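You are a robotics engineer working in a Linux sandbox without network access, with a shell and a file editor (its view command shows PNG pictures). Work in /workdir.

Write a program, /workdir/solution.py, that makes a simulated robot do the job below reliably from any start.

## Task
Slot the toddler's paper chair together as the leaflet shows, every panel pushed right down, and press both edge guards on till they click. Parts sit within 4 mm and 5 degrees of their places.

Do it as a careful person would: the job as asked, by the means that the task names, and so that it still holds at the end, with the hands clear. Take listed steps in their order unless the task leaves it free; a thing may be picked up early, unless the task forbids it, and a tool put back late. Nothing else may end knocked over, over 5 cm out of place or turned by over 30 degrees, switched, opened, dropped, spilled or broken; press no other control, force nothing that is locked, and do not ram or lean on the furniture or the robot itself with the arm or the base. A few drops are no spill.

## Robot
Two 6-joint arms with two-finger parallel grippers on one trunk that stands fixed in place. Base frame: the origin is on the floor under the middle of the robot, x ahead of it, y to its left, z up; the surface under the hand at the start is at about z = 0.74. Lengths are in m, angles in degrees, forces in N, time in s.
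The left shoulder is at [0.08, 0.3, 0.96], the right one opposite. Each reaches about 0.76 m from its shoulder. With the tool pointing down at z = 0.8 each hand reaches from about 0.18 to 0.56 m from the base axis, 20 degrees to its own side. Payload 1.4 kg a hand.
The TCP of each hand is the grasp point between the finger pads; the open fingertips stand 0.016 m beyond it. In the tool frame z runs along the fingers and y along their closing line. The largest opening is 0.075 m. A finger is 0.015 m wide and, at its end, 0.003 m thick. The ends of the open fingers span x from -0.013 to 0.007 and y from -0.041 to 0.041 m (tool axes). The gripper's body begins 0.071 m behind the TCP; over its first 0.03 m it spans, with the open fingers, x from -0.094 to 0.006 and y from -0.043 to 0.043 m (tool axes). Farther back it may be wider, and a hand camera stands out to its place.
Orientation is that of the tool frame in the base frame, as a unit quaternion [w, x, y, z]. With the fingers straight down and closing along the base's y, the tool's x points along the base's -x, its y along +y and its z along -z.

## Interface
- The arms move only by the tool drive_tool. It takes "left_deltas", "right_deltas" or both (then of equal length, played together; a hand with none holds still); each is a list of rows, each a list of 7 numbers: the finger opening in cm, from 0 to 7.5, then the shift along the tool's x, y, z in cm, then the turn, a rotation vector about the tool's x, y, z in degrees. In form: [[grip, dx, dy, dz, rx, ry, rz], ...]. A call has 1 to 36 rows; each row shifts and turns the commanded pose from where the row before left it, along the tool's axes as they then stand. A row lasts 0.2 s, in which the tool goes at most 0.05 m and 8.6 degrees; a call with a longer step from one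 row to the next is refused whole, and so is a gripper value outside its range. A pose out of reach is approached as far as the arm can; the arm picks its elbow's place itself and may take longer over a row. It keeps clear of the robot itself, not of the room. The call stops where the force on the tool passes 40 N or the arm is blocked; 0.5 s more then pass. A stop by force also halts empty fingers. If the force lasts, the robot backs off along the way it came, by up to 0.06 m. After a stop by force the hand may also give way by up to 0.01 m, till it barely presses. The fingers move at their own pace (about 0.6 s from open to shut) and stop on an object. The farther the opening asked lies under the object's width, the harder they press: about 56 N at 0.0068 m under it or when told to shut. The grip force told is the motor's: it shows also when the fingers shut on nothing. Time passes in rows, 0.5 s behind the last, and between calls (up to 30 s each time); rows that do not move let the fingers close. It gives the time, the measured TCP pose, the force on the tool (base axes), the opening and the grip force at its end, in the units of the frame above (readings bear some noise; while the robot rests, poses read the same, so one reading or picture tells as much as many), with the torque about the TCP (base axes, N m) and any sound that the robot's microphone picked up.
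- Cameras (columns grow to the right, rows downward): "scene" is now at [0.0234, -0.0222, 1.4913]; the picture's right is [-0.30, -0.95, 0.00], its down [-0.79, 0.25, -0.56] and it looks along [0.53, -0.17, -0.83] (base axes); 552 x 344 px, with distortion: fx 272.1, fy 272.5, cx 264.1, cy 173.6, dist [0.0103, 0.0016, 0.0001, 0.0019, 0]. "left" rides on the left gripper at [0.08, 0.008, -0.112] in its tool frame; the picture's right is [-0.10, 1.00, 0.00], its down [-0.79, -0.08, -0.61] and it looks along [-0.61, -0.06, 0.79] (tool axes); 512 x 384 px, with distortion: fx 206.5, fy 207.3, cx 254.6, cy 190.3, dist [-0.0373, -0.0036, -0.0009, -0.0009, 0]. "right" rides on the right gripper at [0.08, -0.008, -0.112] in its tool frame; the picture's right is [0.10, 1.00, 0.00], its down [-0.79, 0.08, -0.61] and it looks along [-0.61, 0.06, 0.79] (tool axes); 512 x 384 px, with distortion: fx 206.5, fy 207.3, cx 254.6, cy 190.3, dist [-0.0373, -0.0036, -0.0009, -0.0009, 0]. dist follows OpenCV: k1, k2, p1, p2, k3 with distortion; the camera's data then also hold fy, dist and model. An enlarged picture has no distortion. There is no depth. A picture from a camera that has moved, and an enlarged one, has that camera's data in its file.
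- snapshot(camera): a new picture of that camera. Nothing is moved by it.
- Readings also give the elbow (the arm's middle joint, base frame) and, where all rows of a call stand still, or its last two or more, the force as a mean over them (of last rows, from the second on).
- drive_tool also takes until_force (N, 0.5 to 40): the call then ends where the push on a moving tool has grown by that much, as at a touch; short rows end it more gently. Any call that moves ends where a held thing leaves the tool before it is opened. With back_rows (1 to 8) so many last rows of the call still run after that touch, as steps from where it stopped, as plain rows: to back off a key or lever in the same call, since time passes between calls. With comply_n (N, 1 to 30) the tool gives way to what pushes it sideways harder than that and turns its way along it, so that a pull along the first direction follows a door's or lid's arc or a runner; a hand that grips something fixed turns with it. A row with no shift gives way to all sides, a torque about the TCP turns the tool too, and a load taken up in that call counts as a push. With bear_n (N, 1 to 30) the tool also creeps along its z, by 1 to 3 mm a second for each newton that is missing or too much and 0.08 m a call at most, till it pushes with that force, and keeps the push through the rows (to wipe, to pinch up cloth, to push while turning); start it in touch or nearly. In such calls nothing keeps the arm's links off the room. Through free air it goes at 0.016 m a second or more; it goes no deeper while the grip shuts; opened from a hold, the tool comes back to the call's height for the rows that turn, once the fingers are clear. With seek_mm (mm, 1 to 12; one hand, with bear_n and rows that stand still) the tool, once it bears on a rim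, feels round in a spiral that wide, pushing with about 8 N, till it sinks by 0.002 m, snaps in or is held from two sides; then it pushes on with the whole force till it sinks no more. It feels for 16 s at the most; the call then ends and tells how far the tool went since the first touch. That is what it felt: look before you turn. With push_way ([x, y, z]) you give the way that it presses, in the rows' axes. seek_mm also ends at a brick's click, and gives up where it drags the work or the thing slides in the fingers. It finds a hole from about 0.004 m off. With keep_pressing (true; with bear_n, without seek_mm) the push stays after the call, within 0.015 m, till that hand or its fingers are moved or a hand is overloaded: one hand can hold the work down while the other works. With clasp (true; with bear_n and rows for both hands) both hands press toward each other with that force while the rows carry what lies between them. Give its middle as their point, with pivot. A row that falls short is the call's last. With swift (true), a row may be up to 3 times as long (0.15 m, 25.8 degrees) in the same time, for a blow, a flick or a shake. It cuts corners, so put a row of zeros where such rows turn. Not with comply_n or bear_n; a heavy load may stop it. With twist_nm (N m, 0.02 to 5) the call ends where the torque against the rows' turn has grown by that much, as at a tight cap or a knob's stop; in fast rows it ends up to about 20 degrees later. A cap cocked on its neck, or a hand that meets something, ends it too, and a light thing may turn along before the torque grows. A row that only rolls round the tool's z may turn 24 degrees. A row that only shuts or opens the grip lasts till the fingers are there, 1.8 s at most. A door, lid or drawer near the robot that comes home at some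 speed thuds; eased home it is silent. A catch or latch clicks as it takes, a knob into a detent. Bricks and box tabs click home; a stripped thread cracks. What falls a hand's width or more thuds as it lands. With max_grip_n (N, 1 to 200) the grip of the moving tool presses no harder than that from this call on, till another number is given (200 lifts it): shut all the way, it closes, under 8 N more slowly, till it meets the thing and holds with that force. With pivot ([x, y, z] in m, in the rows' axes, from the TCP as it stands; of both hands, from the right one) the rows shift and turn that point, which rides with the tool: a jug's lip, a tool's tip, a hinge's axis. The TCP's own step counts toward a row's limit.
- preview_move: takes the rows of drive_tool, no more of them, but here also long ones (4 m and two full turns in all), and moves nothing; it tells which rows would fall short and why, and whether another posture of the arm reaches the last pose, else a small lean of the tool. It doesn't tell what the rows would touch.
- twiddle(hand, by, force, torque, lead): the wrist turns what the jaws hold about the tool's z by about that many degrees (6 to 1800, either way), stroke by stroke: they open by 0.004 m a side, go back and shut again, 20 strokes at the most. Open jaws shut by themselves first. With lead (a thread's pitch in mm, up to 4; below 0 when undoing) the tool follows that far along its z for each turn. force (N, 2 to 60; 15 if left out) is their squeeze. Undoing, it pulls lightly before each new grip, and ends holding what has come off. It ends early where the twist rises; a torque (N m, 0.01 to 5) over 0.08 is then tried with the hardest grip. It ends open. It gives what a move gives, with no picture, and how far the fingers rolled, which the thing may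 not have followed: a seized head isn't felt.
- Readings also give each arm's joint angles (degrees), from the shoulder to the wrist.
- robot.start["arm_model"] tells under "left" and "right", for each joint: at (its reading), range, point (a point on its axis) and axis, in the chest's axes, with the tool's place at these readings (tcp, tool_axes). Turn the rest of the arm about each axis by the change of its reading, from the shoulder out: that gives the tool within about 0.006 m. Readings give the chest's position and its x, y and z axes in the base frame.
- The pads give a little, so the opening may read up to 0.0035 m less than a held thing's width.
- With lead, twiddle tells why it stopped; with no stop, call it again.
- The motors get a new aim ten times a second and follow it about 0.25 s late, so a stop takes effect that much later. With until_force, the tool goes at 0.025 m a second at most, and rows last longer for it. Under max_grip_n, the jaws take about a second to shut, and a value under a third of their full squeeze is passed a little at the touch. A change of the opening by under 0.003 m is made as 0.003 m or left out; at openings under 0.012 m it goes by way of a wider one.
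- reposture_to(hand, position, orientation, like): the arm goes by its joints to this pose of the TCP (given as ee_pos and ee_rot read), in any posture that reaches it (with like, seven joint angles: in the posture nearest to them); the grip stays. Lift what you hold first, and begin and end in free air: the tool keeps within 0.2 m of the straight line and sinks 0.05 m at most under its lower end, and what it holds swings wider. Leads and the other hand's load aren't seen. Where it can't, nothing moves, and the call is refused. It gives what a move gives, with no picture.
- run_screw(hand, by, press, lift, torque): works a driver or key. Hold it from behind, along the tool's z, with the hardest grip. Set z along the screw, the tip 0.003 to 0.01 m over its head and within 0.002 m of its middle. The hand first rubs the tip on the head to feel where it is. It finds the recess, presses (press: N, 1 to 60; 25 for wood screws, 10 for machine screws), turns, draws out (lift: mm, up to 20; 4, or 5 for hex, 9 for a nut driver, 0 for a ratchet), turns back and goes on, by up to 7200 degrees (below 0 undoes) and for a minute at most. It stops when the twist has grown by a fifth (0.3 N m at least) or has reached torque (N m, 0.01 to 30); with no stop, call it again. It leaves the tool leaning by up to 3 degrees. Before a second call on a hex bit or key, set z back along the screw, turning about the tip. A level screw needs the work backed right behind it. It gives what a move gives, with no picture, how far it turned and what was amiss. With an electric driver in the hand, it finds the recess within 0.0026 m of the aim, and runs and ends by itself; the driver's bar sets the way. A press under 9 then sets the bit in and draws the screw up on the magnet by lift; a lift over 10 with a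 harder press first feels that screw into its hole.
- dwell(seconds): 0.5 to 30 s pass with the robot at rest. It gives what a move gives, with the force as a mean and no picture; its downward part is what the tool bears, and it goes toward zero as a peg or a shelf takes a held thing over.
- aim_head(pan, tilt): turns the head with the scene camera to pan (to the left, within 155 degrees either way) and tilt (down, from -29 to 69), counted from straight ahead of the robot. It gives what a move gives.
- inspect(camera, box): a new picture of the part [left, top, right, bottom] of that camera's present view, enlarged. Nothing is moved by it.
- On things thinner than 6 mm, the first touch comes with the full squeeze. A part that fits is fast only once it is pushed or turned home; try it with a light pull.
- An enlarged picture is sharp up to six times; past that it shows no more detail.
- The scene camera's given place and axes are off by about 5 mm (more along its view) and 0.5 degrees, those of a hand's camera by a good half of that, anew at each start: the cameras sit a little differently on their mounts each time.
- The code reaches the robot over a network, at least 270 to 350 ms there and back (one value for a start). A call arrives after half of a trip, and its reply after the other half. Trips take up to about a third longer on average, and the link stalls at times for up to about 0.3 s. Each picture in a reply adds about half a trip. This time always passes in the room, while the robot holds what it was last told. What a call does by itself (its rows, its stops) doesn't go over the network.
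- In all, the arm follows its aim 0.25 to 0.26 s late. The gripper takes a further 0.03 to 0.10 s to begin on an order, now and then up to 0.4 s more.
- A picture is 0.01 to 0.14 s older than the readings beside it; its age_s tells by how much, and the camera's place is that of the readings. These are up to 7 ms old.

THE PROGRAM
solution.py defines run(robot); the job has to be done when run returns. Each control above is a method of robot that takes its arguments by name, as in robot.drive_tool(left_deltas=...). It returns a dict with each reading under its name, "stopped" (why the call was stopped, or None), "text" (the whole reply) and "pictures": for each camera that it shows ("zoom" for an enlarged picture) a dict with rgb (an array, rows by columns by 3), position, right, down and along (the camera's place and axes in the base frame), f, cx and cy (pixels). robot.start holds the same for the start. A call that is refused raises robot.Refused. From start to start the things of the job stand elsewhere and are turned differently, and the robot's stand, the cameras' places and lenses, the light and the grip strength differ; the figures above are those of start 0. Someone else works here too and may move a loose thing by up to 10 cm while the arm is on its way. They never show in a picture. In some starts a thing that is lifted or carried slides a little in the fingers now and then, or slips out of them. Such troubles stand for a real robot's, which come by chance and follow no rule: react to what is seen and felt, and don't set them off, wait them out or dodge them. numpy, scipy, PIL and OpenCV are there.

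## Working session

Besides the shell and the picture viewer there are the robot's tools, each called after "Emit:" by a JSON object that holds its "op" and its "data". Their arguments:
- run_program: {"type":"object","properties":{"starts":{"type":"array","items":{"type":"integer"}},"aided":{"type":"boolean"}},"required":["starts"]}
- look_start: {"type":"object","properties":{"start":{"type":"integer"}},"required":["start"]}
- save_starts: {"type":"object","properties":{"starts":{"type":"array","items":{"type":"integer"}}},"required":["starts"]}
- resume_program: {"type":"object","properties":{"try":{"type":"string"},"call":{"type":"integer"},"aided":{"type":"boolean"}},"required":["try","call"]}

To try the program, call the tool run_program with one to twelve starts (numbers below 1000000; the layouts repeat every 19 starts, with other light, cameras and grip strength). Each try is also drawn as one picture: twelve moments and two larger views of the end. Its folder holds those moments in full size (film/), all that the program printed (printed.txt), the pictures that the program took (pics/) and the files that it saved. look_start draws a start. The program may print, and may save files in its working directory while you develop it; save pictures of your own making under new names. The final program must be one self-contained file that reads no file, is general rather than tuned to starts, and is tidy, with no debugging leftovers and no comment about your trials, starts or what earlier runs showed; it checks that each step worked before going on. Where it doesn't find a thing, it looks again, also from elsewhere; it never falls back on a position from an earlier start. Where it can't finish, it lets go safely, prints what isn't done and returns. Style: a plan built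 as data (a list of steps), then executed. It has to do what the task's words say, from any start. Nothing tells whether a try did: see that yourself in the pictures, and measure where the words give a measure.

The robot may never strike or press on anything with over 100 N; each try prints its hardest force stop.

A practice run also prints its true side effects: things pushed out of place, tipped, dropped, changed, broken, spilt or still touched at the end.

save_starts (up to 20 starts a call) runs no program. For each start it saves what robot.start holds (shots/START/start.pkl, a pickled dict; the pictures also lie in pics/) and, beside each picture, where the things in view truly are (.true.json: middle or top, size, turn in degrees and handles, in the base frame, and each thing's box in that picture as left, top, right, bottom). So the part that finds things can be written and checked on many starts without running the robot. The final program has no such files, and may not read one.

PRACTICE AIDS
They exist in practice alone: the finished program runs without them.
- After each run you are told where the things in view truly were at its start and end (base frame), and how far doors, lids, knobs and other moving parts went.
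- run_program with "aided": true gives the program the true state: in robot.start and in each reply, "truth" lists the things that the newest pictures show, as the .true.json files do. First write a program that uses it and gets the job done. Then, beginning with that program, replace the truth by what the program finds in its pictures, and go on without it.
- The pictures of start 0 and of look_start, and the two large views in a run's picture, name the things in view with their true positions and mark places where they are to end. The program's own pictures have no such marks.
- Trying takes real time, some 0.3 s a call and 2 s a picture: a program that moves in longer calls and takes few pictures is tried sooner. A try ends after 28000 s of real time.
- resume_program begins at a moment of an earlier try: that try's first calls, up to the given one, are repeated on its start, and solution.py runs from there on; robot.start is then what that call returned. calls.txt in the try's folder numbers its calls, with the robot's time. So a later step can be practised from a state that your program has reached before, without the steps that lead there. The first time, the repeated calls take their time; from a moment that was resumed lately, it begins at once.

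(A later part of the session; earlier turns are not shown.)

```bash
cd /workdir/dev; cat src/50_hand.py src/90_run.py
```

```text
# ---------------------------------------------------------------- hands

PARKED = np.array([-65.0, 10, 85, 70, 90, 0]) * DEG
STIFFNESS = np.array([80.0, 80, 80, 10, 10, 10])  # N m per radian
ROW_SHIFT, ROW_TURN = 0.046, 8.0 * DEG


class Trouble(Exception):
    """A step did not go as it should."""


class Unclear(Trouble):
    """The pictures do not show what they should."""


class Offsets:
    """Learns from pictures how the true joints and tool differ from their readings."""

    TOOL = spread(3, 0.4)

    def __init__(self, arm):
        self.arm, self.seen = arm, []
        self.postures, self.weights, self.tool = np.zeros((0, 6)), np.zeros((0, 6)), np.eye(4)

    def likeness(self, q, ages):
        apart = ((q[:, None] - self.postures) ** 2).sum(2)
        return DEG ** 2 * (2.0 ** 2 + 0.7 ** 2 * np.exp(-apart / 1.5) + 0.25 ** 2 * np.exp(-apart / 0.3 - ages / 2))

    def joints(self, q):
        q = np.atleast_2d(q)
        return self.likeness(q, np.arange(len(self.postures))[::-1]) @ self.weights

    def true(self, q):
        """True tool poses and joint places at joint readings."""
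        T, joints = self.arm.forward(q + self.joints(q))
        return T @ self.tool, joints

    def reading(self, T):
        """The joint readings at which the tool truly has these poses, and the room left to the limits."""
        true, room = self.arm.solve(T @ inverse(self.tool))
        q = true - self.joints(true - self.joints(true))
        return q, np.minimum(room, self.arm.solve(self.arm.forward(q)[0])[1])

    def doubt(self, T):
        """From 0 to 1: how unlike all postures seen so far the one for this pose is."""
        return np.linalg.norm(self.postures - self.reading(T)[0], axis=1).min(initial=1.2) / 1.2

    def learn(self, q, T, sigma):
        self.seen = self.seen[-39:] + [(q, T, sigma, self.arm.slopes(q))]
        postures, poses, sigmas, slopes = (np.array(column) for column in zip(*self.seen))
        count = len(postures)
        self.postures, self.weights, self.tool = postures, np.zeros((count, 6)), np.eye(4)
        alike = self.likeness(postures, abs(np.arange(count)[:, None] - np.arange(count)))
        rows = slopes.reshape(-1, 6)
        gram = (rows @ rows.T * np.kron(alike, np.ones((6, 6))) + np.kron(np.ones((count, count)), np.diag(self.TOOL ** 2)))
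        noise, pull = np.hypot(sigmas, spread(0.3, 0.08)).ravel() ** 2, np.zeros((count, 6))
        for _ in range(3):
            guess = self.arm.forward(postures + alike @ self.weights)[0] @ self.tool
            left = np.ravel([twist(A, B) for A, B in zip(guess, poses)]) - noise * pull.ravel()
            pull += np.linalg.solve(gram + np.diag(noise), left).reshape(count, 6)
            self.weights = np.einsum("nij,ni->nj", slopes, pull)
            self.tool = moved(np.eye(4), self.TOOL ** 2 * pull.sum(0))


class Hand:
    """An arm with its gripper and camera; hold is the pose of its load in the tool."""

    def __init__(self, cell, side):
        self.cell, self.side, self.arm = cell, side, Arm(cell.reading, side)
        self.offsets = Offsets(self.arm)
        self.command, self.opening = self.read(), min(0.075, self.tells("opening"))
        self.load, self.hold, self.width, self.last_grip, self.watching = None, None, 0.0, None, None
        picture = cell.reading["pictures"][side]
        self.camera = View(picture, inverse(self.command) @ camera_pose(picture))

    def tells(self, name):
        return self.cell.reading[f"{self.side}_{name}"]

    def read(self):
        w, *v = self.tells("ee_rot")
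        return pose(Rotation.from_quat([*v, w]).as_matrix(), self.tells("ee_pos"))

    def joints(self):
        return self.arm.solve(self.read())[0][0]

    def where(self):
        return self.offsets.true(self.joints())[0][0]

    def take(self, part, hold):
        self.load, self.hold, self.width, part.on = part, hold, float(self.tells("opening")), self
        part.T = self.where() @ hold

    def bodies(self, q=None):
        """Gripper, camera and links at these joint readings, or where they are now."""
        q = self.joints() if q is None else q
        T = self.offsets.true(q)[0][0]
        return [Body("hand", hand_shape(self.tells("opening")), T), Body("camera", CAMERA_BOOM, T),
                *self.arm.link_bodies(q + self.offsets.joints(q))]

    def bodies_at(self, *poses):
        return [body for q in self.offsets.reading(np.array(poses))[0] for body in self.bodies(q)]

    # ------------------------------------------------------------ moving

    def rows(self, postures):
        """Rows that lead the command through these joint readings, none of them too long."""
        rows = []
        for T in self.arm.forward(postures)[0]:
            for count in range(int(max(np.linalg.norm(twist(self.command, T).reshape(2, 3), axis=1)
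                                       / [0.049, 8.5 * DEG])) + 1, 0, -1):
                step = twist(self.command, T) / count
                self.command = moved(self.command, step)
                rows.append([self.opening * 100, *(step[:3] * 100).tolist(), *(step[3:] / DEG).tolist()])
        return rows

    def play(self, postures, **options):
        """Moves through joint readings. Returns why the move was stopped, if it was."""
        start, rows, self.watching = self.command, self.rows(postures), None
        for first in range(0, len(rows), 36):
            reply = self.cell.call("drive_tool", **{self.side + "_deltas": rows[first:first + 36]}, **options)
            if "row's line" in (reply["stopped"] or ""):
                way = twist(start, self.command)
                self.command = moved(start, way * (twist(start, self.read())[:3] @ way[:3] / max(way[:3] @ way[:3], 1e-9)).clip(0, 1))
                return reply["stopped"]
            if reply["stopped"] or "now the measured" in reply["text"] or "out of reach" in reply["text"]:
                self.command = self.read()
                return reply["stopped"] or "out of reach"
        return None

    def aim(self):
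        return self.arm.solve(self.command)[0][0]

    def grip(self, opening, **options):
        self.opening = float(opening)
        self.play(self.aim(), **options)
        return self.tells("opening")

    def straight(self, T, speed=0.1, onward=False, **options):
        """Takes the tool along a line to a true pose; onward keeps the lead that the command has over it."""
        lead = (self.aim() - self.joints()) * onward
        start = self.offsets.true(self.aim() - lead)[0][0]
        way = twist(start, T)
        count = int(max(np.linalg.norm(way[:3]) / speed * 5, np.linalg.norm(way[3:]) / ROW_TURN * 1.5)) + 1
        postures, room = self.offsets.reading(np.array([moved(start, way * k / count) for k in range(1, count + 1)]))
        if room.min() < -1:
            raise Trouble(f"the {self.side} arm cannot reach there")
        return self.play(postures + lead, **options)

    def leaning(self, q, force):
        """The command at which the joints' springs push the tool with a force."""
        return q + self.arm.slopes(q)[:3].T @ (force @ self.arm.forward(q)[0][0, :3, :3]) / STIFFNESS

    def push(self, force):
        """Pushes for a moment on something that holds the tool up."""
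        rest = self.aim()
        way = np.linspace(rest, self.leaning(self.joints(), force), int(np.linalg.norm(force) / 5) + 4)
        way = way[np.cumprod(self.arm.solve(self.arm.forward(way)[0])[1] > -1) > 0]
        self.play(np.vstack([way[1:], way[-1:], way[::-1], rest]))

    def withdraw(self, way, **options):
        """Shifts the tool till the readings show it, however hard the command pressed it against something."""
        goal = shift(way) @ self.where()
        for _ in range(3):
            if self.straight(goal, **options):
                return
            if (goal - self.where())[:3, 3] @ unit(way) < 0.012:
                return self.take_up_lag()
            self.command = self.read()

    def take_up_lag(self):
        """In free air the command cannot be far from the readings, whatever it was taken to be."""
        lag = twist(self.command, self.read())
        self.command = moved(self.command, lag * np.clip(np.linalg.norm(lag * [1, 1, 1, 0.2, 0.2, 0.2]) / 0.012, 0.1, 1))

    def settle(self, T, within=1.0 * MM):
        """Makes up for the joints' friction till the readings put the tool at a true pose."""
        goal = self.offsets.reading(T)[0][0]
        for _ in range(4):
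            off = twist(self.where(), T)
            if np.linalg.norm(off * [1, 1, 0.5, 0.1, 0.1, 0.1]) < within:
                break
            self.play(self.aim() + goal - self.joints())

    def paced(self, corners):
        """Joint readings along a path, one per row, slow at its ends."""
        fine = np.vstack([np.linspace(a, b, 40) for a, b in zip(corners, corners[1:])])
        T = self.arm.forward(fine)[0]
        turns = Rotation.from_matrix(T[:-1, :3, :3].transpose(0, 2, 1) @ T[1:, :3, :3]).magnitude()
        rows = np.max([np.linalg.norm(np.diff(T[:, :3, 3], axis=0), axis=1) / ROW_SHIFT, turns / ROW_TURN,
                       abs(np.diff(fine, axis=0)).max(1) / (10 * DEG)], axis=0)
        gone = np.r_[0, np.cumsum(rows)]
        steps = np.r_[0.5, np.ones(int(gone[-1])), 0.5]
        marks = np.cumsum(steps) * gone[-1] / steps.sum()
        return np.array([np.interp(marks, gone, joint) for joint in fine.T]).T

    def travel(self, goal, opening=None):
        """Goes round everything to joint readings or to a true pose."""
        if goal.ndim == 2:
            (goal,), (room,) = self.offsets.reading(goal)
            if room < -1:
                raise Trouble(f"the {self.side} arm cannot reach there")
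        self.opening = self.opening if opening is None else opening
        self.take_up_lag()
        stopped = self.play(self.paced(self.route(self.aim(), goal)))
        if stopped:
            raise Trouble(f"the {self.side} arm was stopped on its way: {stopped}")
        self.take_up_lag()

    def parked(self):
        return abs(self.aim() - PARKED).max() < 0.1

    def park(self):
        if not self.parked():
            self.travel(PARKED)

    # ------------------------------------------------------------ keeping clear

    def room(self, q, obstacles, balls):
        """How far links, and balls that ride on the tool, keep from the obstacles at these joint readings."""
        T, joints = self.offsets.true(q)
        links, radii = self.arm.link_balls(joints)
        riding = carried(T, balls)
        own = np.linalg.norm(riding[:, ::3, None] - links[:, None, :7], axis=3) - balls[::3, 3, None] - radii[:7]
        ahead = ((joints[:, 3] - joints[:, 0]) * unit(joints[:, 0] - self.arm.base)).sum(1)
        return np.min([clearance(riding, balls[:, 3], obstacles), clearance(links, radii, obstacles),
                       own.min((1, 2)) + 0.01, ahead - 0.07], axis=0)

    def ease(self, *stations):
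        """For candidate tool poses at several stations, each given with an opening and its obstacles:
        the least room to limits (degrees) and obstacles (mm). The fingertips may come closer."""
        least = np.full(len(stations[0][0]), 12.0)
        for poses, opening, obstacles in stations:
            q, room = self.offsets.reading(poses)
            least, balls = np.minimum(least, room), hand_balls(opening)
            balls[balls[:, 2] > -0.03, 3] -= 10 * MM
            hopeful = np.flatnonzero(least > -3)
            for some in np.array_split(hopeful, len(hopeful) // 100 + 1) if len(hopeful) else ():
                least[some] = np.minimum(least[some], self.room(q[some], obstacles, balls) / MM)
        return least

    def route(self, start, goal):
        """Corners of a short, low and clear path between two joint readings."""
        obstacles = self.cell.obstacles(self)
        balls = hand_balls(max(self.opening, self.tells("opening")))
        if self.load:
            riding = self.load.shape.balls
            balls = np.vstack([balls, np.c_[apply(self.hold, riding[:, :3]), riding[:, 3]]])
        ends = np.array([start, goal])
        at_ends = self.room(ends, obstacles, balls) - 2 * MM

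        def reached(a, b):
            """The last clear posture on the way from a to b."""
            q = np.linspace(a, b, int(np.linalg.norm((b - a) * [1, 1, 1, 0.7, 0.6, 0.4]) / 0.04) + 2)
            needed = (at_ends + 0.03 * np.linalg.norm(q[:, None] - ends, axis=2)).min(1).clip(None, 0.03)
            for first in range(0, len(q), 10):
                blocked = self.room(q[first:first + 10], obstacles, balls) < needed[first:first + 10]
                if blocked.any():
                    return q[max(0, first + blocked.argmax() - 1)]
            return b

        def clear(path):
            return all(reached(a, b) is b for a, b in zip(path, path[1:]))

        if clear([start, goal]):
            return [start, goal]
        return shortened(self.arm, explore(self.arm, start, goal, reached), clear)


def explore(arm, start, goal, reached):
    """A clear path, found by two trees that grow toward each other."""
    random = np.random.default_rng(0)

    def grow(tree, toward):
        path = min(tree, key=lambda p: np.linalg.norm(p[-1] - toward))
        end = reached(path[-1], toward)
        if end is toward or np.linalg.norm(end - path[-1]) > 0.05:
            path = path + [end]
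            tree.append(path)
        return path

    trees, level = [[[start]], [[goal]]], arm.forward([start, goal])[0][:, 2, 3].max()
    for turn in range(600):
        targets = start + (goal - start) * random.uniform(-0.1, 1.1) + random.normal(size=(30, 6)) * min(0.7, 0.15 + turn / 150)
        targets = targets.clip(*arm.span)
        heights = arm.forward(targets)[0][:, 2, 3] - level
        near = grow(trees[turn % 2], targets[abs(heights - random.uniform(0, 0.04 + 0.002 * turn)).argmin()])
        far = grow(trees[1 - turn % 2], near[-1])
        if far[-1] is near[-1]:
            return (near + far[-2::-1])[::-1 if turn % 2 else 1]
    raise Trouble(f"the {arm.side} arm finds no clear way")


def shortened(arm, path, clear):
    """A path with stretches of it replaced by shorter and lower ones that are clear, too."""
    random = np.random.default_rng(0)

    def cost(corners):
        q = np.vstack([np.linspace(a, b, 8) for a, b in zip(corners, corners[1:])])
        steps = np.diff(np.c_[arm.forward(q)[0][:, :3, 3] * [1, 1, 2], 0.1 * q], axis=0)
        return np.linalg.norm(steps, axis=1).sum() + 0.01 * len(corners)

    for _ in range(150):
        marks = np.sort(random.uniform(-0.5, len(path) - 0.5, 2)).clip(0, len(path) - 1)
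        a, b = np.array([np.interp(marks, range(len(path)), joint) for joint in np.transpose(path)]).T
        aside = random.normal(size=(random.integers(2), 6)) * random.uniform(0, 0.25) * np.linalg.norm(b - a)
        stretch = [a, *((a + b) / 2 + aside).clip(*arm.span), b]
        trial = path[:int(np.ceil(marks[0]))] + stretch + path[int(marks[1]) + 1:]
        if cost(trial) < cost(path) and clear(stretch):
            path = trial
    return path


# ---------------------------------------------------------------- the plan

def check_chair(cell, *_):
    """With the hands clear, looks whether every part that shows is still in its place."""
    for hand in cell.hands:
        hand.park()
    cell.survey()
    for step in PLAN[1:-1]:
        part = cell.placed(step.part, step.place)
        if part.shape in (BAR, RIB):
            continue
        view, before = cell.head_view(part.corners()), part.T
        share = match(Freedom([part], part.T, spread([1, 1, 2], 0.6)), [view], [part], cell.things, (0.3, 1), 0.8)
        print("   checked", step.part, round(share, 2), (twist(before, part.T) * [1e3, 1e3, 1e3, 57, 57, 57]).round(1))
        if share < 0.45:
            raise Unclear(f"the {step.part} is not seen in its place")


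Step = collections.namedtuple("Step", "part do place")
TRIES = 5
PLAN = [
    Step("frame", bring_frame_near, None),
    Step("rear bar", slot_in, in_chair(BAR_X[1], 0, 109, 90)),
    Step("front bar", slot_in, in_chair(BAR_X[0], 0, 109, 90)),
    Step("right rib", slot_in, in_chair(-33.5, RIB_Y[0], 119)),
    Step("middle rib", slot_in, in_chair(-33.5, RIB_Y[1], 119)),
    Step("left rib", slot_in, in_chair(-33.5, RIB_Y[2], 119)),
    *(Step("channel", slot_in, in_chair(x, 0, 133.5, 90)) for x in CHANNEL_X),
    *(Step(f"{colour} slat", slot_slat, in_chair(x, 0, foot + 10, -90))
      for colour, x, foot in zip(("green", "yellow", "red"), SLAT_X, SLAT_FOOT)),
    *(Step("guard", put_guard_on, in_chair(131.5, y, 340.5)) for y in (-SIDE_Y, SIDE_Y)),
    Step("whole chair", check_chair, None),
]


def step_back(cell):
    """Takes the hands out of the way: upward, but backward from astride a slat."""
    for hand in cell.hands:
        if not hand.parked() and hand.watching is None:
            T = hand.where()
            way = -T[:3, 2] if abs(T[2, 1]) > 0.7 and not hand.load else Z
            ways = [way * d for d in (0.02, 0.04, 0.06) if hand.offsets.reading(shift(way * d) @ T)[1][0] > 1]
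            if ways:
                hand.withdraw(ways[-1], until_force=20)
    for hand in sorted(cell.hands, key=lambda hand: hand.watching is None):
        hand.park()


def set_aside(cell, hand):
    """Puts what a hand still holds down on a free part of the table."""
    part = hand.load
    places = np.array([pose(Z * yaw * DEG, [x, y, 0]) @ pose(rest[:3, :3]) for rest in (RESTS[0], part.T) for x, y, yaw in itertools.product(
        np.arange(0.26, 0.6, 0.04), np.arange(-0.6, 0.6, 0.04), range(0, 360, 30))])
    places[:, 2, 3] = TABLE_TOP + 0.015 - carried(places, part.shape.corners)[..., 2].min(1)
    obstacles, poses = cell.fixtures(part), places @ inverse(hand.hold)
    ease = np.minimum(hand.ease((poses, hand.width + 0.012, obstacles)),
                      clearance(carried(places, part.shape.balls), part.shape.balls[:, 3], obstacles) / MM)
    if ease.max() < 0:
        raise Trouble(f"no free place is found for the {part.name}")
    hand.travel(raised(poses[ease.argmax()], 0.02))
    hand.straight(raised(poses[ease.argmax()], -0.015), until_force=8)
    let_go(hand, None)


def carry_out(cell, step):
    """Does a step; after a trouble, steps back, finds everything anew and tries again."""
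    for attempt in range(TRIES):
        try:
            if attempt:
                step_back(cell)
                cell.survey()
            step.do(cell, step.part, step.place)
            return True
        except (Trouble, ValueError) as trouble:
            print(f"{step.part}: {trouble}")
    return False


def give_up(cell, steps):
    for hand in cell.hands:
        with contextlib.suppress(Trouble, ValueError):
            step_back(cell)
            if hand.load:
                set_aside(cell, hand)
                step_back(cell)
    print("Not done:", ", ".join(step.part for step in steps))


def run(robot):
    cell = Cell(robot)
    cell.open_view()
    for index, step in enumerate(PLAN):
        if not carry_out(cell, step):
            return give_up(cell, PLAN[index:])
    print("The chair is slotted together and both guards have clicked on.")
```

```bash
cd /workdir/dev; cat src/80_guards.py src/85_frame.py; cat x4.py; cat t50.py
```

```text
# ---------------------------------------------------------------- edge guards

RESTS = [pose(X * roll * DEG, Z * height * MM) for roll, height in ((0, 8.5), (90, 6.5), (-90, 6.5), (180, 8.5))]
LYING_SPREAD = spread(2.5, 3)
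SIDEWAYS_SPREAD = spread([3, 0.3, 3], [0.3, 1.5, 0.3])
GUARD_DEPTH = 0.012
CLICK_FORCES = (26, 33, 40, 48)


def floor_under(cell, view, pixel):
    """The height of seat, stand or table, whichever a small thing at this pixel lies on."""
    for body, height, half in ((cell.frame, SEAT_TOP, (0.135, 0.15)), (cell.stand, PLATE, STAND.hull[1, :2])):
        floor = TABLE_TOP + height * MM
        local = apply(inverse(body.T), view.on_level(pixel, floor + 0.008)[0])
        seated = body is cell.stand or any(part.shape is CHANNEL for part in cell.group(body))
        if seated and (abs(local[:2]) < half).all():
            return floor
    return TABLE_TOP


def green_spots(cell, view):
    """The pixels of each green patch that no known thing accounts for, largest first."""
    mask = (view.colour_map("green") > 0.4).astype(np.uint8)
    for body in cell.things:
        if body.colour == "green":
            outline = cv2.convexHull(view.project(body.corners()).astype(np.int32))
            cv2.fillConvexPoly(mask, outline, 0)
            cv2.polylines(mask, [outline], True, 0, 5)
    count, labels = cv2.connectedComponents(cv2.morphologyEx(mask, cv2.MORPH_OPEN, np.ones((2, 2), np.uint8)))
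    spots = [np.argwhere(labels == k)[:, ::-1] for k in range(1, count)]
    return sorted((s for s in spots if 60 < len(s) * (850 / view.f) ** 2 < 2500), key=len, reverse=True)


def guard_faces(T, eye, rays):
    """For each ray, a number for the face of a guard that it meets; 0 for none."""
    start, rays = apply(inverse(T), eye), (rays @ T[:3, :3])[:, None] + 1e-9
    ends = (GUARD.boxes[:, 0] - start) / rays, (GUARD.boxes[:, 1] - start) / rays
    entries = np.minimum(*ends)
    depths = np.where(entries.max(2) < np.maximum(*ends).min(2), entries.max(2), 9)
    index, box = np.arange(len(rays)), depths.argmin(1)
    axis = entries[index, box].argmax(1)
    inner = abs(start[axis] + depths[index, box] * rays[index, 0, axis]) < GUARD.hull[1, axis] - MM
    return (depths[index, box] < 9) * (1 + axis + 3 * inner)


def seam_lead(view, T):
    """For a guard on its side: how much plainer a seam shows next to its closed edge, where it belongs, than opposite."""
    across = np.outer((1, -1), np.arange(3.25, 6.1, 0.25))[..., None, None] * Z
    points = apply(T, (across + np.linspace(-14, 14, 29)[:, None] * X + Y * 6.3 * T[2, 1]) * MM)
    tones = cv2.remap(view.tones[..., 1], view.project(points).reshape(-1, 29, 2).astype(np.float32), None, cv2.INTER_LINEAR)
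    tones = tones.mean(1).reshape(2, -1)
    closed, opened = abs(2 * tones[:, 3:-3] - tones[:, 6:] - tones[:, :-6]).max(1)
    return (closed - opened) * abs(T[2, 1])


def fit_guard(cell, view, spot):
    """The pose of a guard, on any of its faces at about a spot, that best explains the picture; and how well, up to 1."""
    outline = view.project(apply(spot, np.array(list(itertools.product((-25, 25), (-14, 14), (0, 19)))) * MM))
    pixels = np.argwhere(cv2.fillConvexPoly(np.zeros(view.size[::-1]), cv2.convexHull(outline.astype(np.int32)), 1))[:, ::-1]
    pixels, eye = pixels[::len(pixels) // 4000 + 1], view.T[:3, 3]
    others = [body for body in cell.things + view.covers if body.on or body.shape is not GUARD]
    pixels = pixels[~hidden(view.on_level(pixels, spot[2, 3] + 0.017), eye, others)]
    red, tone, _ = view.tones[pixels[:, 1], pixels[:, 0]].T
    green, rays = np.clip((tone - red - 0.2) / 0.15, 0, 1), view.rays(pixels)

    def merit(T):
        faces = guard_faces(T, eye, rays)
        means = np.bincount(faces, green * tone, 7) / (np.bincount(faces, green, 7) + 1e-6)
        means[4:] = means[4:].clip(None, means[1:4].max() - 0.4)
        alike = np.exp(-((tone - means[faces]) / 0.3) ** 2)
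        return (green * (faces > 0) * alike).sum() / (np.maximum(green, faces > 0).sum() + 1e-6)

    fits = []
    for rest, swing in itertools.product(RESTS, (-15, 15)):
        T = spot @ pose(Z * swing * DEG)
        best = merit(T @ rest)
        for size in (3, 3, 3, 1.5, 1.5, 1.5, 0.7, 0.7, 0.3):
            for step in np.vstack([np.diag(spread(size, 3 * size))[[0, 1, 5]] * sign for sign in (1, -1)]):
                value = merit(moved(T, step) @ rest)
                if value > best:
                    best, T = value, moved(T, step)
        fits.append((best + 4 * np.clip(seam_lead(view, T @ rest), -0.03, 0), T @ rest))
    print("   fits", np.round([max(a[0], b[0]) for a, b in zip(fits[::2], fits[1::2])], 2))
    return max(fits, key=lambda fit: fit[0])


def spot_of(cell, view, patch):
    """The place and direction of a small long patch, on what it lies on."""
    floor = floor_under(cell, view, patch.mean(0))
    points = view.on_level(patch, floor + 0.01)[:, :2]
    along = np.linalg.eigh(np.cov(points.T))[1][:, 1]
    return pose(Z * np.arctan2(along[1], along[0]), [*points.mean(0), floor])


def find_guards(cell):
    """Finds the guards that lie loose, first at the stand's front, then farther round."""
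    cell.things = [b for b in cell.things if b.on or b.shape is not GUARD]
    for body, x, half in ((cell.stand, -0.1, 0.13), (cell.frame, 0, 0.25), (cell.stand, 0, 0.28)):
        square = apply(body.T, list(itertools.product((x - half, x + half), (-half, half), [0])))
        view = cell.head_view(square)
        for patch in green_spots(cell, view)[:4]:
            close = cell.head_view(view.on_level(patch, TABLE_TOP))
            for spot in [spot_of(cell, close, patch) for patch in green_spots(cell, close)[:2]]:
                merit, T = fit_guard(cell, close, spot)
                print("   guard", round(merit, 2), T[:3, 3].round(3), round(heading(T) / DEG), T[2, :3].round(1))
                if merit > 0.72:
                    cell.things.append(Body("guard", GUARD, T, "green"))
            if sum(b.shape is GUARD for b in cell.things) >= 2:
                return cell.waiting("guard")
    return cell.waiting("guard")


def guard_grips():
    """Tool poses on a guard by its sides or ends, the openings that they need, and what each costs."""
    options = list(itertools.product((0, 180, 90, -90), range(-180, 180, 10)))
    grips = np.array([backed(top_grip([0, 0, 0], tilt * DEG, spin * DEG), 0.011) for spin, tilt in options])
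    return grips, np.array([0.013 if spin in (0, 180) else 0.036 for spin, _ in options])


def clear_of(floor, poses, gap=1.5 * MM):
    """Tool poses raised where the fingers would come closer to a floor than gap."""
    poses = np.array(poses).reshape(-1, 4, 4)
    poses[:, 2, 3] += (floor + gap - carried(poses, FINGER_OUTLINE)[..., 2].min(1)).clip(0, 0.008)
    return poses


def bottom_of(T):
    return apply(T, GUARD.corners)[:, 2].min()


def plan_guard_move(cell, guard, place):
    """The next move on the easiest way of a guard to its post: hand, grip, width, and where to set it down.

    It may have to be stood on the seat and taken anew, to turn it over or to reach the post.
    """
    grips, widths = guard_grips()
    spots = [(x, y) for x in (-115, -60) for y in (-90, -30, 30, 90)]
    rests = [guard.T, *(cell.frame.T @ place @ way for way in (np.eye(4), HALF_TURN))]
    rests += [cell.frame.T @ in_chair(x, y, SEAT_TOP, yaw) @ rest
              for (x, y), yaw, rest in itertools.product(spots, range(0, 360, 20), RESTS[:3]) if x < -100 or yaw % 60 == 0]
    poses = np.array([clear_of(bottom_of(T), T @ grips) for T in rests])
    obstacles, costs = cell.fixtures(guard), np.full((2, len(rests), len(grips)), np.inf)
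    for (h, hand), width in itertools.product(enumerate(cell.hands), set(widths)):
        some = poses[:, widths == width].reshape(-1, 4, 4)
        ease = hand.ease((raised(some, 0.035), width + 0.024, []), (some, width + 0.024, obstacles)).reshape(len(rests), -1)
        costs[h][:, widths == width] = np.where(ease > 2, 6 / ease.clip(2, 9) + (width > 0.02) * 0.2, np.inf)
    for h, post, g in zip(*np.nonzero(np.isfinite(costs[:, 1:3]))):
        hand = cell.hands[h]
        q = hand.offsets.reading(poses[1 + post, g])[0][0]
        costs[h, 1 + post, g] += 25 * np.linalg.norm(twist(*hand.arm.forward([q, hand.leaning(q, -10 * Z)])[0])[:3])
    to_go = np.full(len(rests), np.inf)
    to_go[1:3] = 0
    for _ in range(3):
        onward = costs + to_go[:, None]
        whole = costs + onward.min(1, keepdims=True) + 1
        to_go[3:] = whole.min((0, 2))[3:]
    h, g = np.unravel_index(whole[:, 0].argmin(), (2, len(grips)))
    if guard.on:
        h, g = cell.hands.index(guard.on), np.einsum("nij,ji->n", grips[:, :3, :3], guard.on.hold[:3, :3]).argmax()
    rest = 1 + onward[h, 1:, g].argmin()
    if not np.isfinite(onward[h, rest, g] if guard.on else whole[h, 0, g]):
        raise Trouble("no way is found to bring a guard to its post")
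    return cell.hands[h], grips[g], widths[g], inverse(cell.frame.T) @ rests[rest]


def look_at_guard(cell, hand, guard):
    middle = guard.T[:3, 3]
    look(cell, hand, cube_round(middle, 0.08), [] if hand.load else [(guard, LYING_SPREAD)], cube_round(middle))


def take_guard(cell, hand, guard, grip, width):
    def at_guard(height=0.0):
        return raised(clear_of(bottom_of(guard.T), raised(guard.T @ grip, -0.002))[0], height)

    hand.travel(at_guard(0.04), width + 0.024)
    close_in(hand, lambda: at_guard(0.028), lambda: look_at_guard(cell, hand, guard), 4 * MM)
    reach_for(hand, guard, at_guard())
    hand.take(guard, close_on(hand, guard, Grip(grip, Z, width, width + 0.024, 200, 0)))
    hand.straight(raised(hand.where(), 0.04))


def set_guard_down(cell, hand, guard, rest):
    def at_rest(height=0.0):
        return raised(clear_of(bottom_of(cell.frame.T @ rest), cell.frame.T @ rest @ inverse(hand.hold))[0], height)

    hand.travel(at_rest(0.035))
    with contextlib.suppress(Unclear):
        close_in(hand, lambda: at_rest(0.02), lambda: look_at_guard(cell, hand, guard), 6 * MM)
    hand.straight(at_rest(-0.002), until_force=8)
    let_go(hand, None, 0.02)
    hand.straight(raised(hand.where(), 0.035))


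def watch_guard(cell, watcher, guard):
    middle = guard.T[:3, 3]
    if cell.measure(watcher, guard, SIDEWAYS_SPREAD, cube_round(middle, 0.08), cube_round(middle, 0.04)) < 0.45:
        raise Unclear("the guard is not seen over its post")


def click_guard_on(cell, hand, guard, place):
    """Sets the held guard on its post while the other hand watches, and pushes ever harder till it clicks."""
    watcher = cell.other(hand)

    def above(height):
        return holding(cell, hand, place, height)

    def look_anew():
        look_at_guard(cell, hand, guard)
        watch_guard(cell, watcher, guard)

    def centre():
        for within in (1.8, 1.8, 2.2, 3):
            watch_guard(cell, watcher, guard)
            tell("on")
            along, _, up = twist(cell.frame.T @ place, guard.T)[:3]
            if abs(along) < within * MM and up < 0.007:
                return
            for height in (0.006, 0.005, 0):
                hand.straight(above(height), onward=True)
        raise Trouble("the guard does not sit on its post")

    def tell(*what):
        print("   press", *what, (twist(cell.frame.T @ place, guard.T) * [1e3, 1e3, 1e3, 57, 57, 57]).round(1), hand.tells("contact_force"), cell.heard)

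    cell.heard = ""
    post_watcher(cell, watcher, place[:3, 3], hand.bodies_at(above(0.06), above(0)))
    lower_in(cell, hand, place, [(GUARD_DEPTH, ACROSS)], 0.001, look_anew, 1.5 * MM)
    for force in CLICK_FORCES:
        centre()
        hand.push(force * cell.frame.T[:3, :3] @ [-0.05, -0.07 * np.sign(place[1, 3]), -1])
        tell(force)
        if "snap" in cell.heard or "click" in cell.heard:
            let_go(hand, cell.frame, 0.02)
            guard.T = cell.frame.T @ place
            return hand.withdraw(Z * 0.035)
    raise Trouble("the guard does not click")


def choose_guard(cell, place):
    """The guard in a hand, or else the nearest one that can be brought to a post; and its next move."""
    if cell.holder():
        return cell.holder().load, plan_guard_move(cell, cell.holder().load, place)
    for hand in cell.hands:
        hand.park()
    for guard in sorted(find_guards(cell), key=lambda guard: np.linalg.norm((guard.T - cell.frame.T @ place)[1:3, 3])):
        with contextlib.suppress(Trouble):
            return guard, plan_guard_move(cell, guard, place)
    raise Trouble("no guard can be brought to its post")


def put_guard_on(cell, _, place):
    """Brings a guard to a post, by way of the seat where need be, and presses it on."""
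    for _ in range(6):
        if cell.placed("guard", place):
            return
        guard, (hand, grip, width, rest) = choose_guard(cell, place)
        print("   move", hand.side, width, grip[:3, 2].round(2), rest[:3, 3].round(3), round(heading(rest) / DEG), rest[2, :3].round())
        if not hand.load:
            take_guard(cell, hand, guard, grip, width)
        if rest[2, 3] > 0.3:
            click_guard_on(cell, hand, guard, rest)
        else:
            set_guard_down(cell, hand, guard, rest)
    raise Trouble("the guard does not get to its post")


# ---------------------------------------------------------------- pulling the frame within reach

FOOTPRINT = np.array([(x, y, 5) for x in np.linspace(-148, 148, 16) for y in (-SIDE_Y - 3, SIDE_Y + 3)]) * MM


def step_ease(cell, step):
    """How easily a step can be done with the frame where it is now."""
    if step.do is put_guard_on:
        grips, widths = guard_grips()
        poses = cell.frame.T @ step.place @ grips[widths < 0.02]
        return max(hand.ease((raised(poses, 0.03), 0.03, []), (poses, 0.03, cell.fixtures())).max() for hand in cell.hands)
    parts = cell.waiting(step.part)
    if step.do is slot_slat:
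        return plan_edge_grips(cell, parts[0], step.place)[0]
    things = cell.things
    part = sorted(parts, key=lambda part: part.T[1, 3])[-1 if step.place[0, 3] < -0.1 else 0]
    cell.things = [b for b in things if b is part or not b.on]
    ease = plan_top_grip(cell, part, step.place)[0]
    cell.things = things
    return ease


def best_frame_pose(cell, steps):
    """The nearest pose, with a free way to it, at which the frame is well within reach for all steps; None if it is now."""
    home, steps = cell.frame.T, list(steps)
    neighbours = [b for b in cell.fixtures(cell.frame) if b is not TABLE]

    def gap(poses):
        points = carried(poses, np.vstack([FOOTPRINT, FOOTPRINT + Z * 0.035]))
        return clearance(points, np.zeros(points.shape[1]), neighbours)

    moves = np.array(list(itertools.product(range(0, -140, -15), range(-45, 46, 15), [0], [0], [0], range(-28, 29, 4))))
    costs = np.hypot(moves[:, 0], moves[:, 1]) / 40 + abs(moves[:, 5]) / 12
    moves = moves * spread(1, 1)
    ways = np.min([gap(np.array([moved(home, move * share) for move in moves])) for share in (0.3, 0.65, 1)], axis=0)
    free = ways >= min(0.014, gap(home[None])[0] - 2 * MM)
    best = -np.inf, None
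    for cost, move in sorted(zip(costs[free], moves[free]), key=lambda option: option[0]):
        cell.frame.T, merit = moved(home, move), 10 - cost
        for step in steps[:]:
            if merit <= best[0]:
                break
            ease = step_ease(cell, step) - cost + 3 * (not cost)
            if ease < merit:
                merit = ease
                steps.sort(key=lambda other: other is not step)
        if merit > best[0]:
            best = merit, cell.frame.T if cost else None
    cell.frame.T = home
    print("   frame", round(best[0], 1), best[1] is not None and (twist(home, best[1]) * [1e3, 1e3, 1e3, 57, 57, 57]).round())
    return best[1]


def drag_frame(cell, goal):
    """Takes the frame by the top edge of a side and slides it over the table."""
    options = list(itertools.product((-58.5, -8.5), range(-20, 61, 10), (0, 180)))
    choices = []
    for hand in cell.hands:
        grips = np.array([top_grip(np.array([x, hand.arm.sign * SIDE_Y, SEAT - 8]) * MM, tilt * DEG, spin * DEG)
                          for x, tilt, spin in options])
        others = cell.fixtures(cell.frame)
        ease = hand.ease((raised(cell.frame.T @ grips, 0.075), 0.026, []), (cell.frame.T @ grips, 0.026, cell.fixtures()),
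                         (goal @ grips, 0.026, others))
        choices += [(e - abs(tilt - 20) / 20 + x / 50, hand, grip) for e, grip, (x, tilt, _) in zip(ease, grips, options)]
    _, hand, grip = max(choices, key=lambda choice: choice[0])
    cell.make_way(hand)
    get_bearings(cell, hand, cell.frame)
    start = cell.frame.T
    grasp(cell, hand, cell.frame, Grip(grip, Z, 0.006, 0.026, 200, 0))
    hand.straight(goal @ inverse(start) @ hand.offsets.true(hand.aim())[0][0], until_force=20)
    hand.grip(0.026)
    cell.frame.T = goal
    hand.straight(raised(hand.where(), 0.05))
    hand.park()
    cell.survey()


def bring_frame_near(cell, *_):
    """Looks the table over, and draws the frame nearer if some place in it is out of reach."""
    if not cell.beyond:
        cell.survey()
    for _ in range(3):
        goal = best_frame_pose(cell, [step for step in PLAN if step.place is not None])
        if goal is None:
            return
        drag_frame(cell, goal)
        print("   dragged", (twist(goal, cell.frame.T) * [1e3, 1e3, 1e3, 57, 57, 57]).round())


_DROPS = {2: [('green slat', 1, .06)], 4: [('channel', 3, .08), ('yellow slat', 1, .08)], 6: [('middle rib', 1, .07)], 8: [('front bar', 1, .06), ('red slat', 1, .07)]}
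_count = collections.Counter(); _pick0 = pick_up
def pick_up(cell, hand, part, grip):
    _count[part.name] += 1
    for name, nth, h in _DROPS.get(_DEV.get('layout'), ()):
        if name == part.name and nth == _count[name]:
            hand.take(part, grasp(cell, hand, part, grip)); hand.straight(raised(hand.where(), h), 0.15)
            print('test drop of', name)
            hand.grip(grip.width + .008); hand.opening = 0.0; hand.straight(raised(hand.where(), .1 - h + .01), 0.15); hand.grip(0)
    return _pick0(cell, hand, part, grip)
def run(robot):
    cell=_cell(robot); _DEV['layout']=_layout(robot); failed=[]
    try:
        if not _CK and not cell.beyond: cell.open_view()
        for k in range(getattr(cell,'next',0),len(PLAN)):
            print('   ####',k,PLAN[k].part)
            if failed and (k==len(PLAN)-1 or 'rib' in PLAN[k].part and 'bar' in failed[0]): continue
            if not carry_out(cell,PLAN[k]):
                give_up(cell,PLAN[k:k+1]); failed.append(PLAN[k].part); _rel(cell)
                if len(failed)>2: break
            cell.next=k+1; _check(cell,str(k))
        else: print('done')
    except Exception: print(_tb.format_exc()[-500:])
    _rel(cell)
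"""pick-up coverage on landing poses: t50.py layouts..."""
from t46 import *
def cases(n,tag='b',every=1):
    last=None
    for j,(k,i,a,e) in enumerate(pickle.load(open('/tmp/land_%s_%d.pkl'%(tag,n),'rb'))):
        if j%every: continue
        if k!=last: cell=framed(n); upto(cell,k); last=k
        p=cell.things[i]; p.T=e; p.on=None
        yield j,k,cell,p
def descr(cell,p):
    return '%s %s p%d r%d'%(kind(cell,p,p.T),p.T[:3,3].round(2),np.arcsin(p.T[2,0])/DEG,lean_of(p)/DEG)
if __name__=='__main__':
    tot=collections.Counter(); bad=[]; t0=time.time()
    for n in map(int,sys.argv[2:]):
        for j,k,cell,p in cases(n,every=int(sys.argv[1])):
            g=top_grips(p.shape)+spare_grips(p.shape); c=[len(takeable(cell,h,p,g)) for h in cell.hands]; nm=p.name.split()[-1]
            tot[nm,sum(c)>0]+=1
            if not sum(c): bad.append((n,j)); print(n,j,p.name,descr(cell,p))
    print(sorted(tot.items()),round(time.time()-t0)); pickle.dump(bad,open('/tmp/bad_%s.pkl'%sys.argv[2],'wb'))
```

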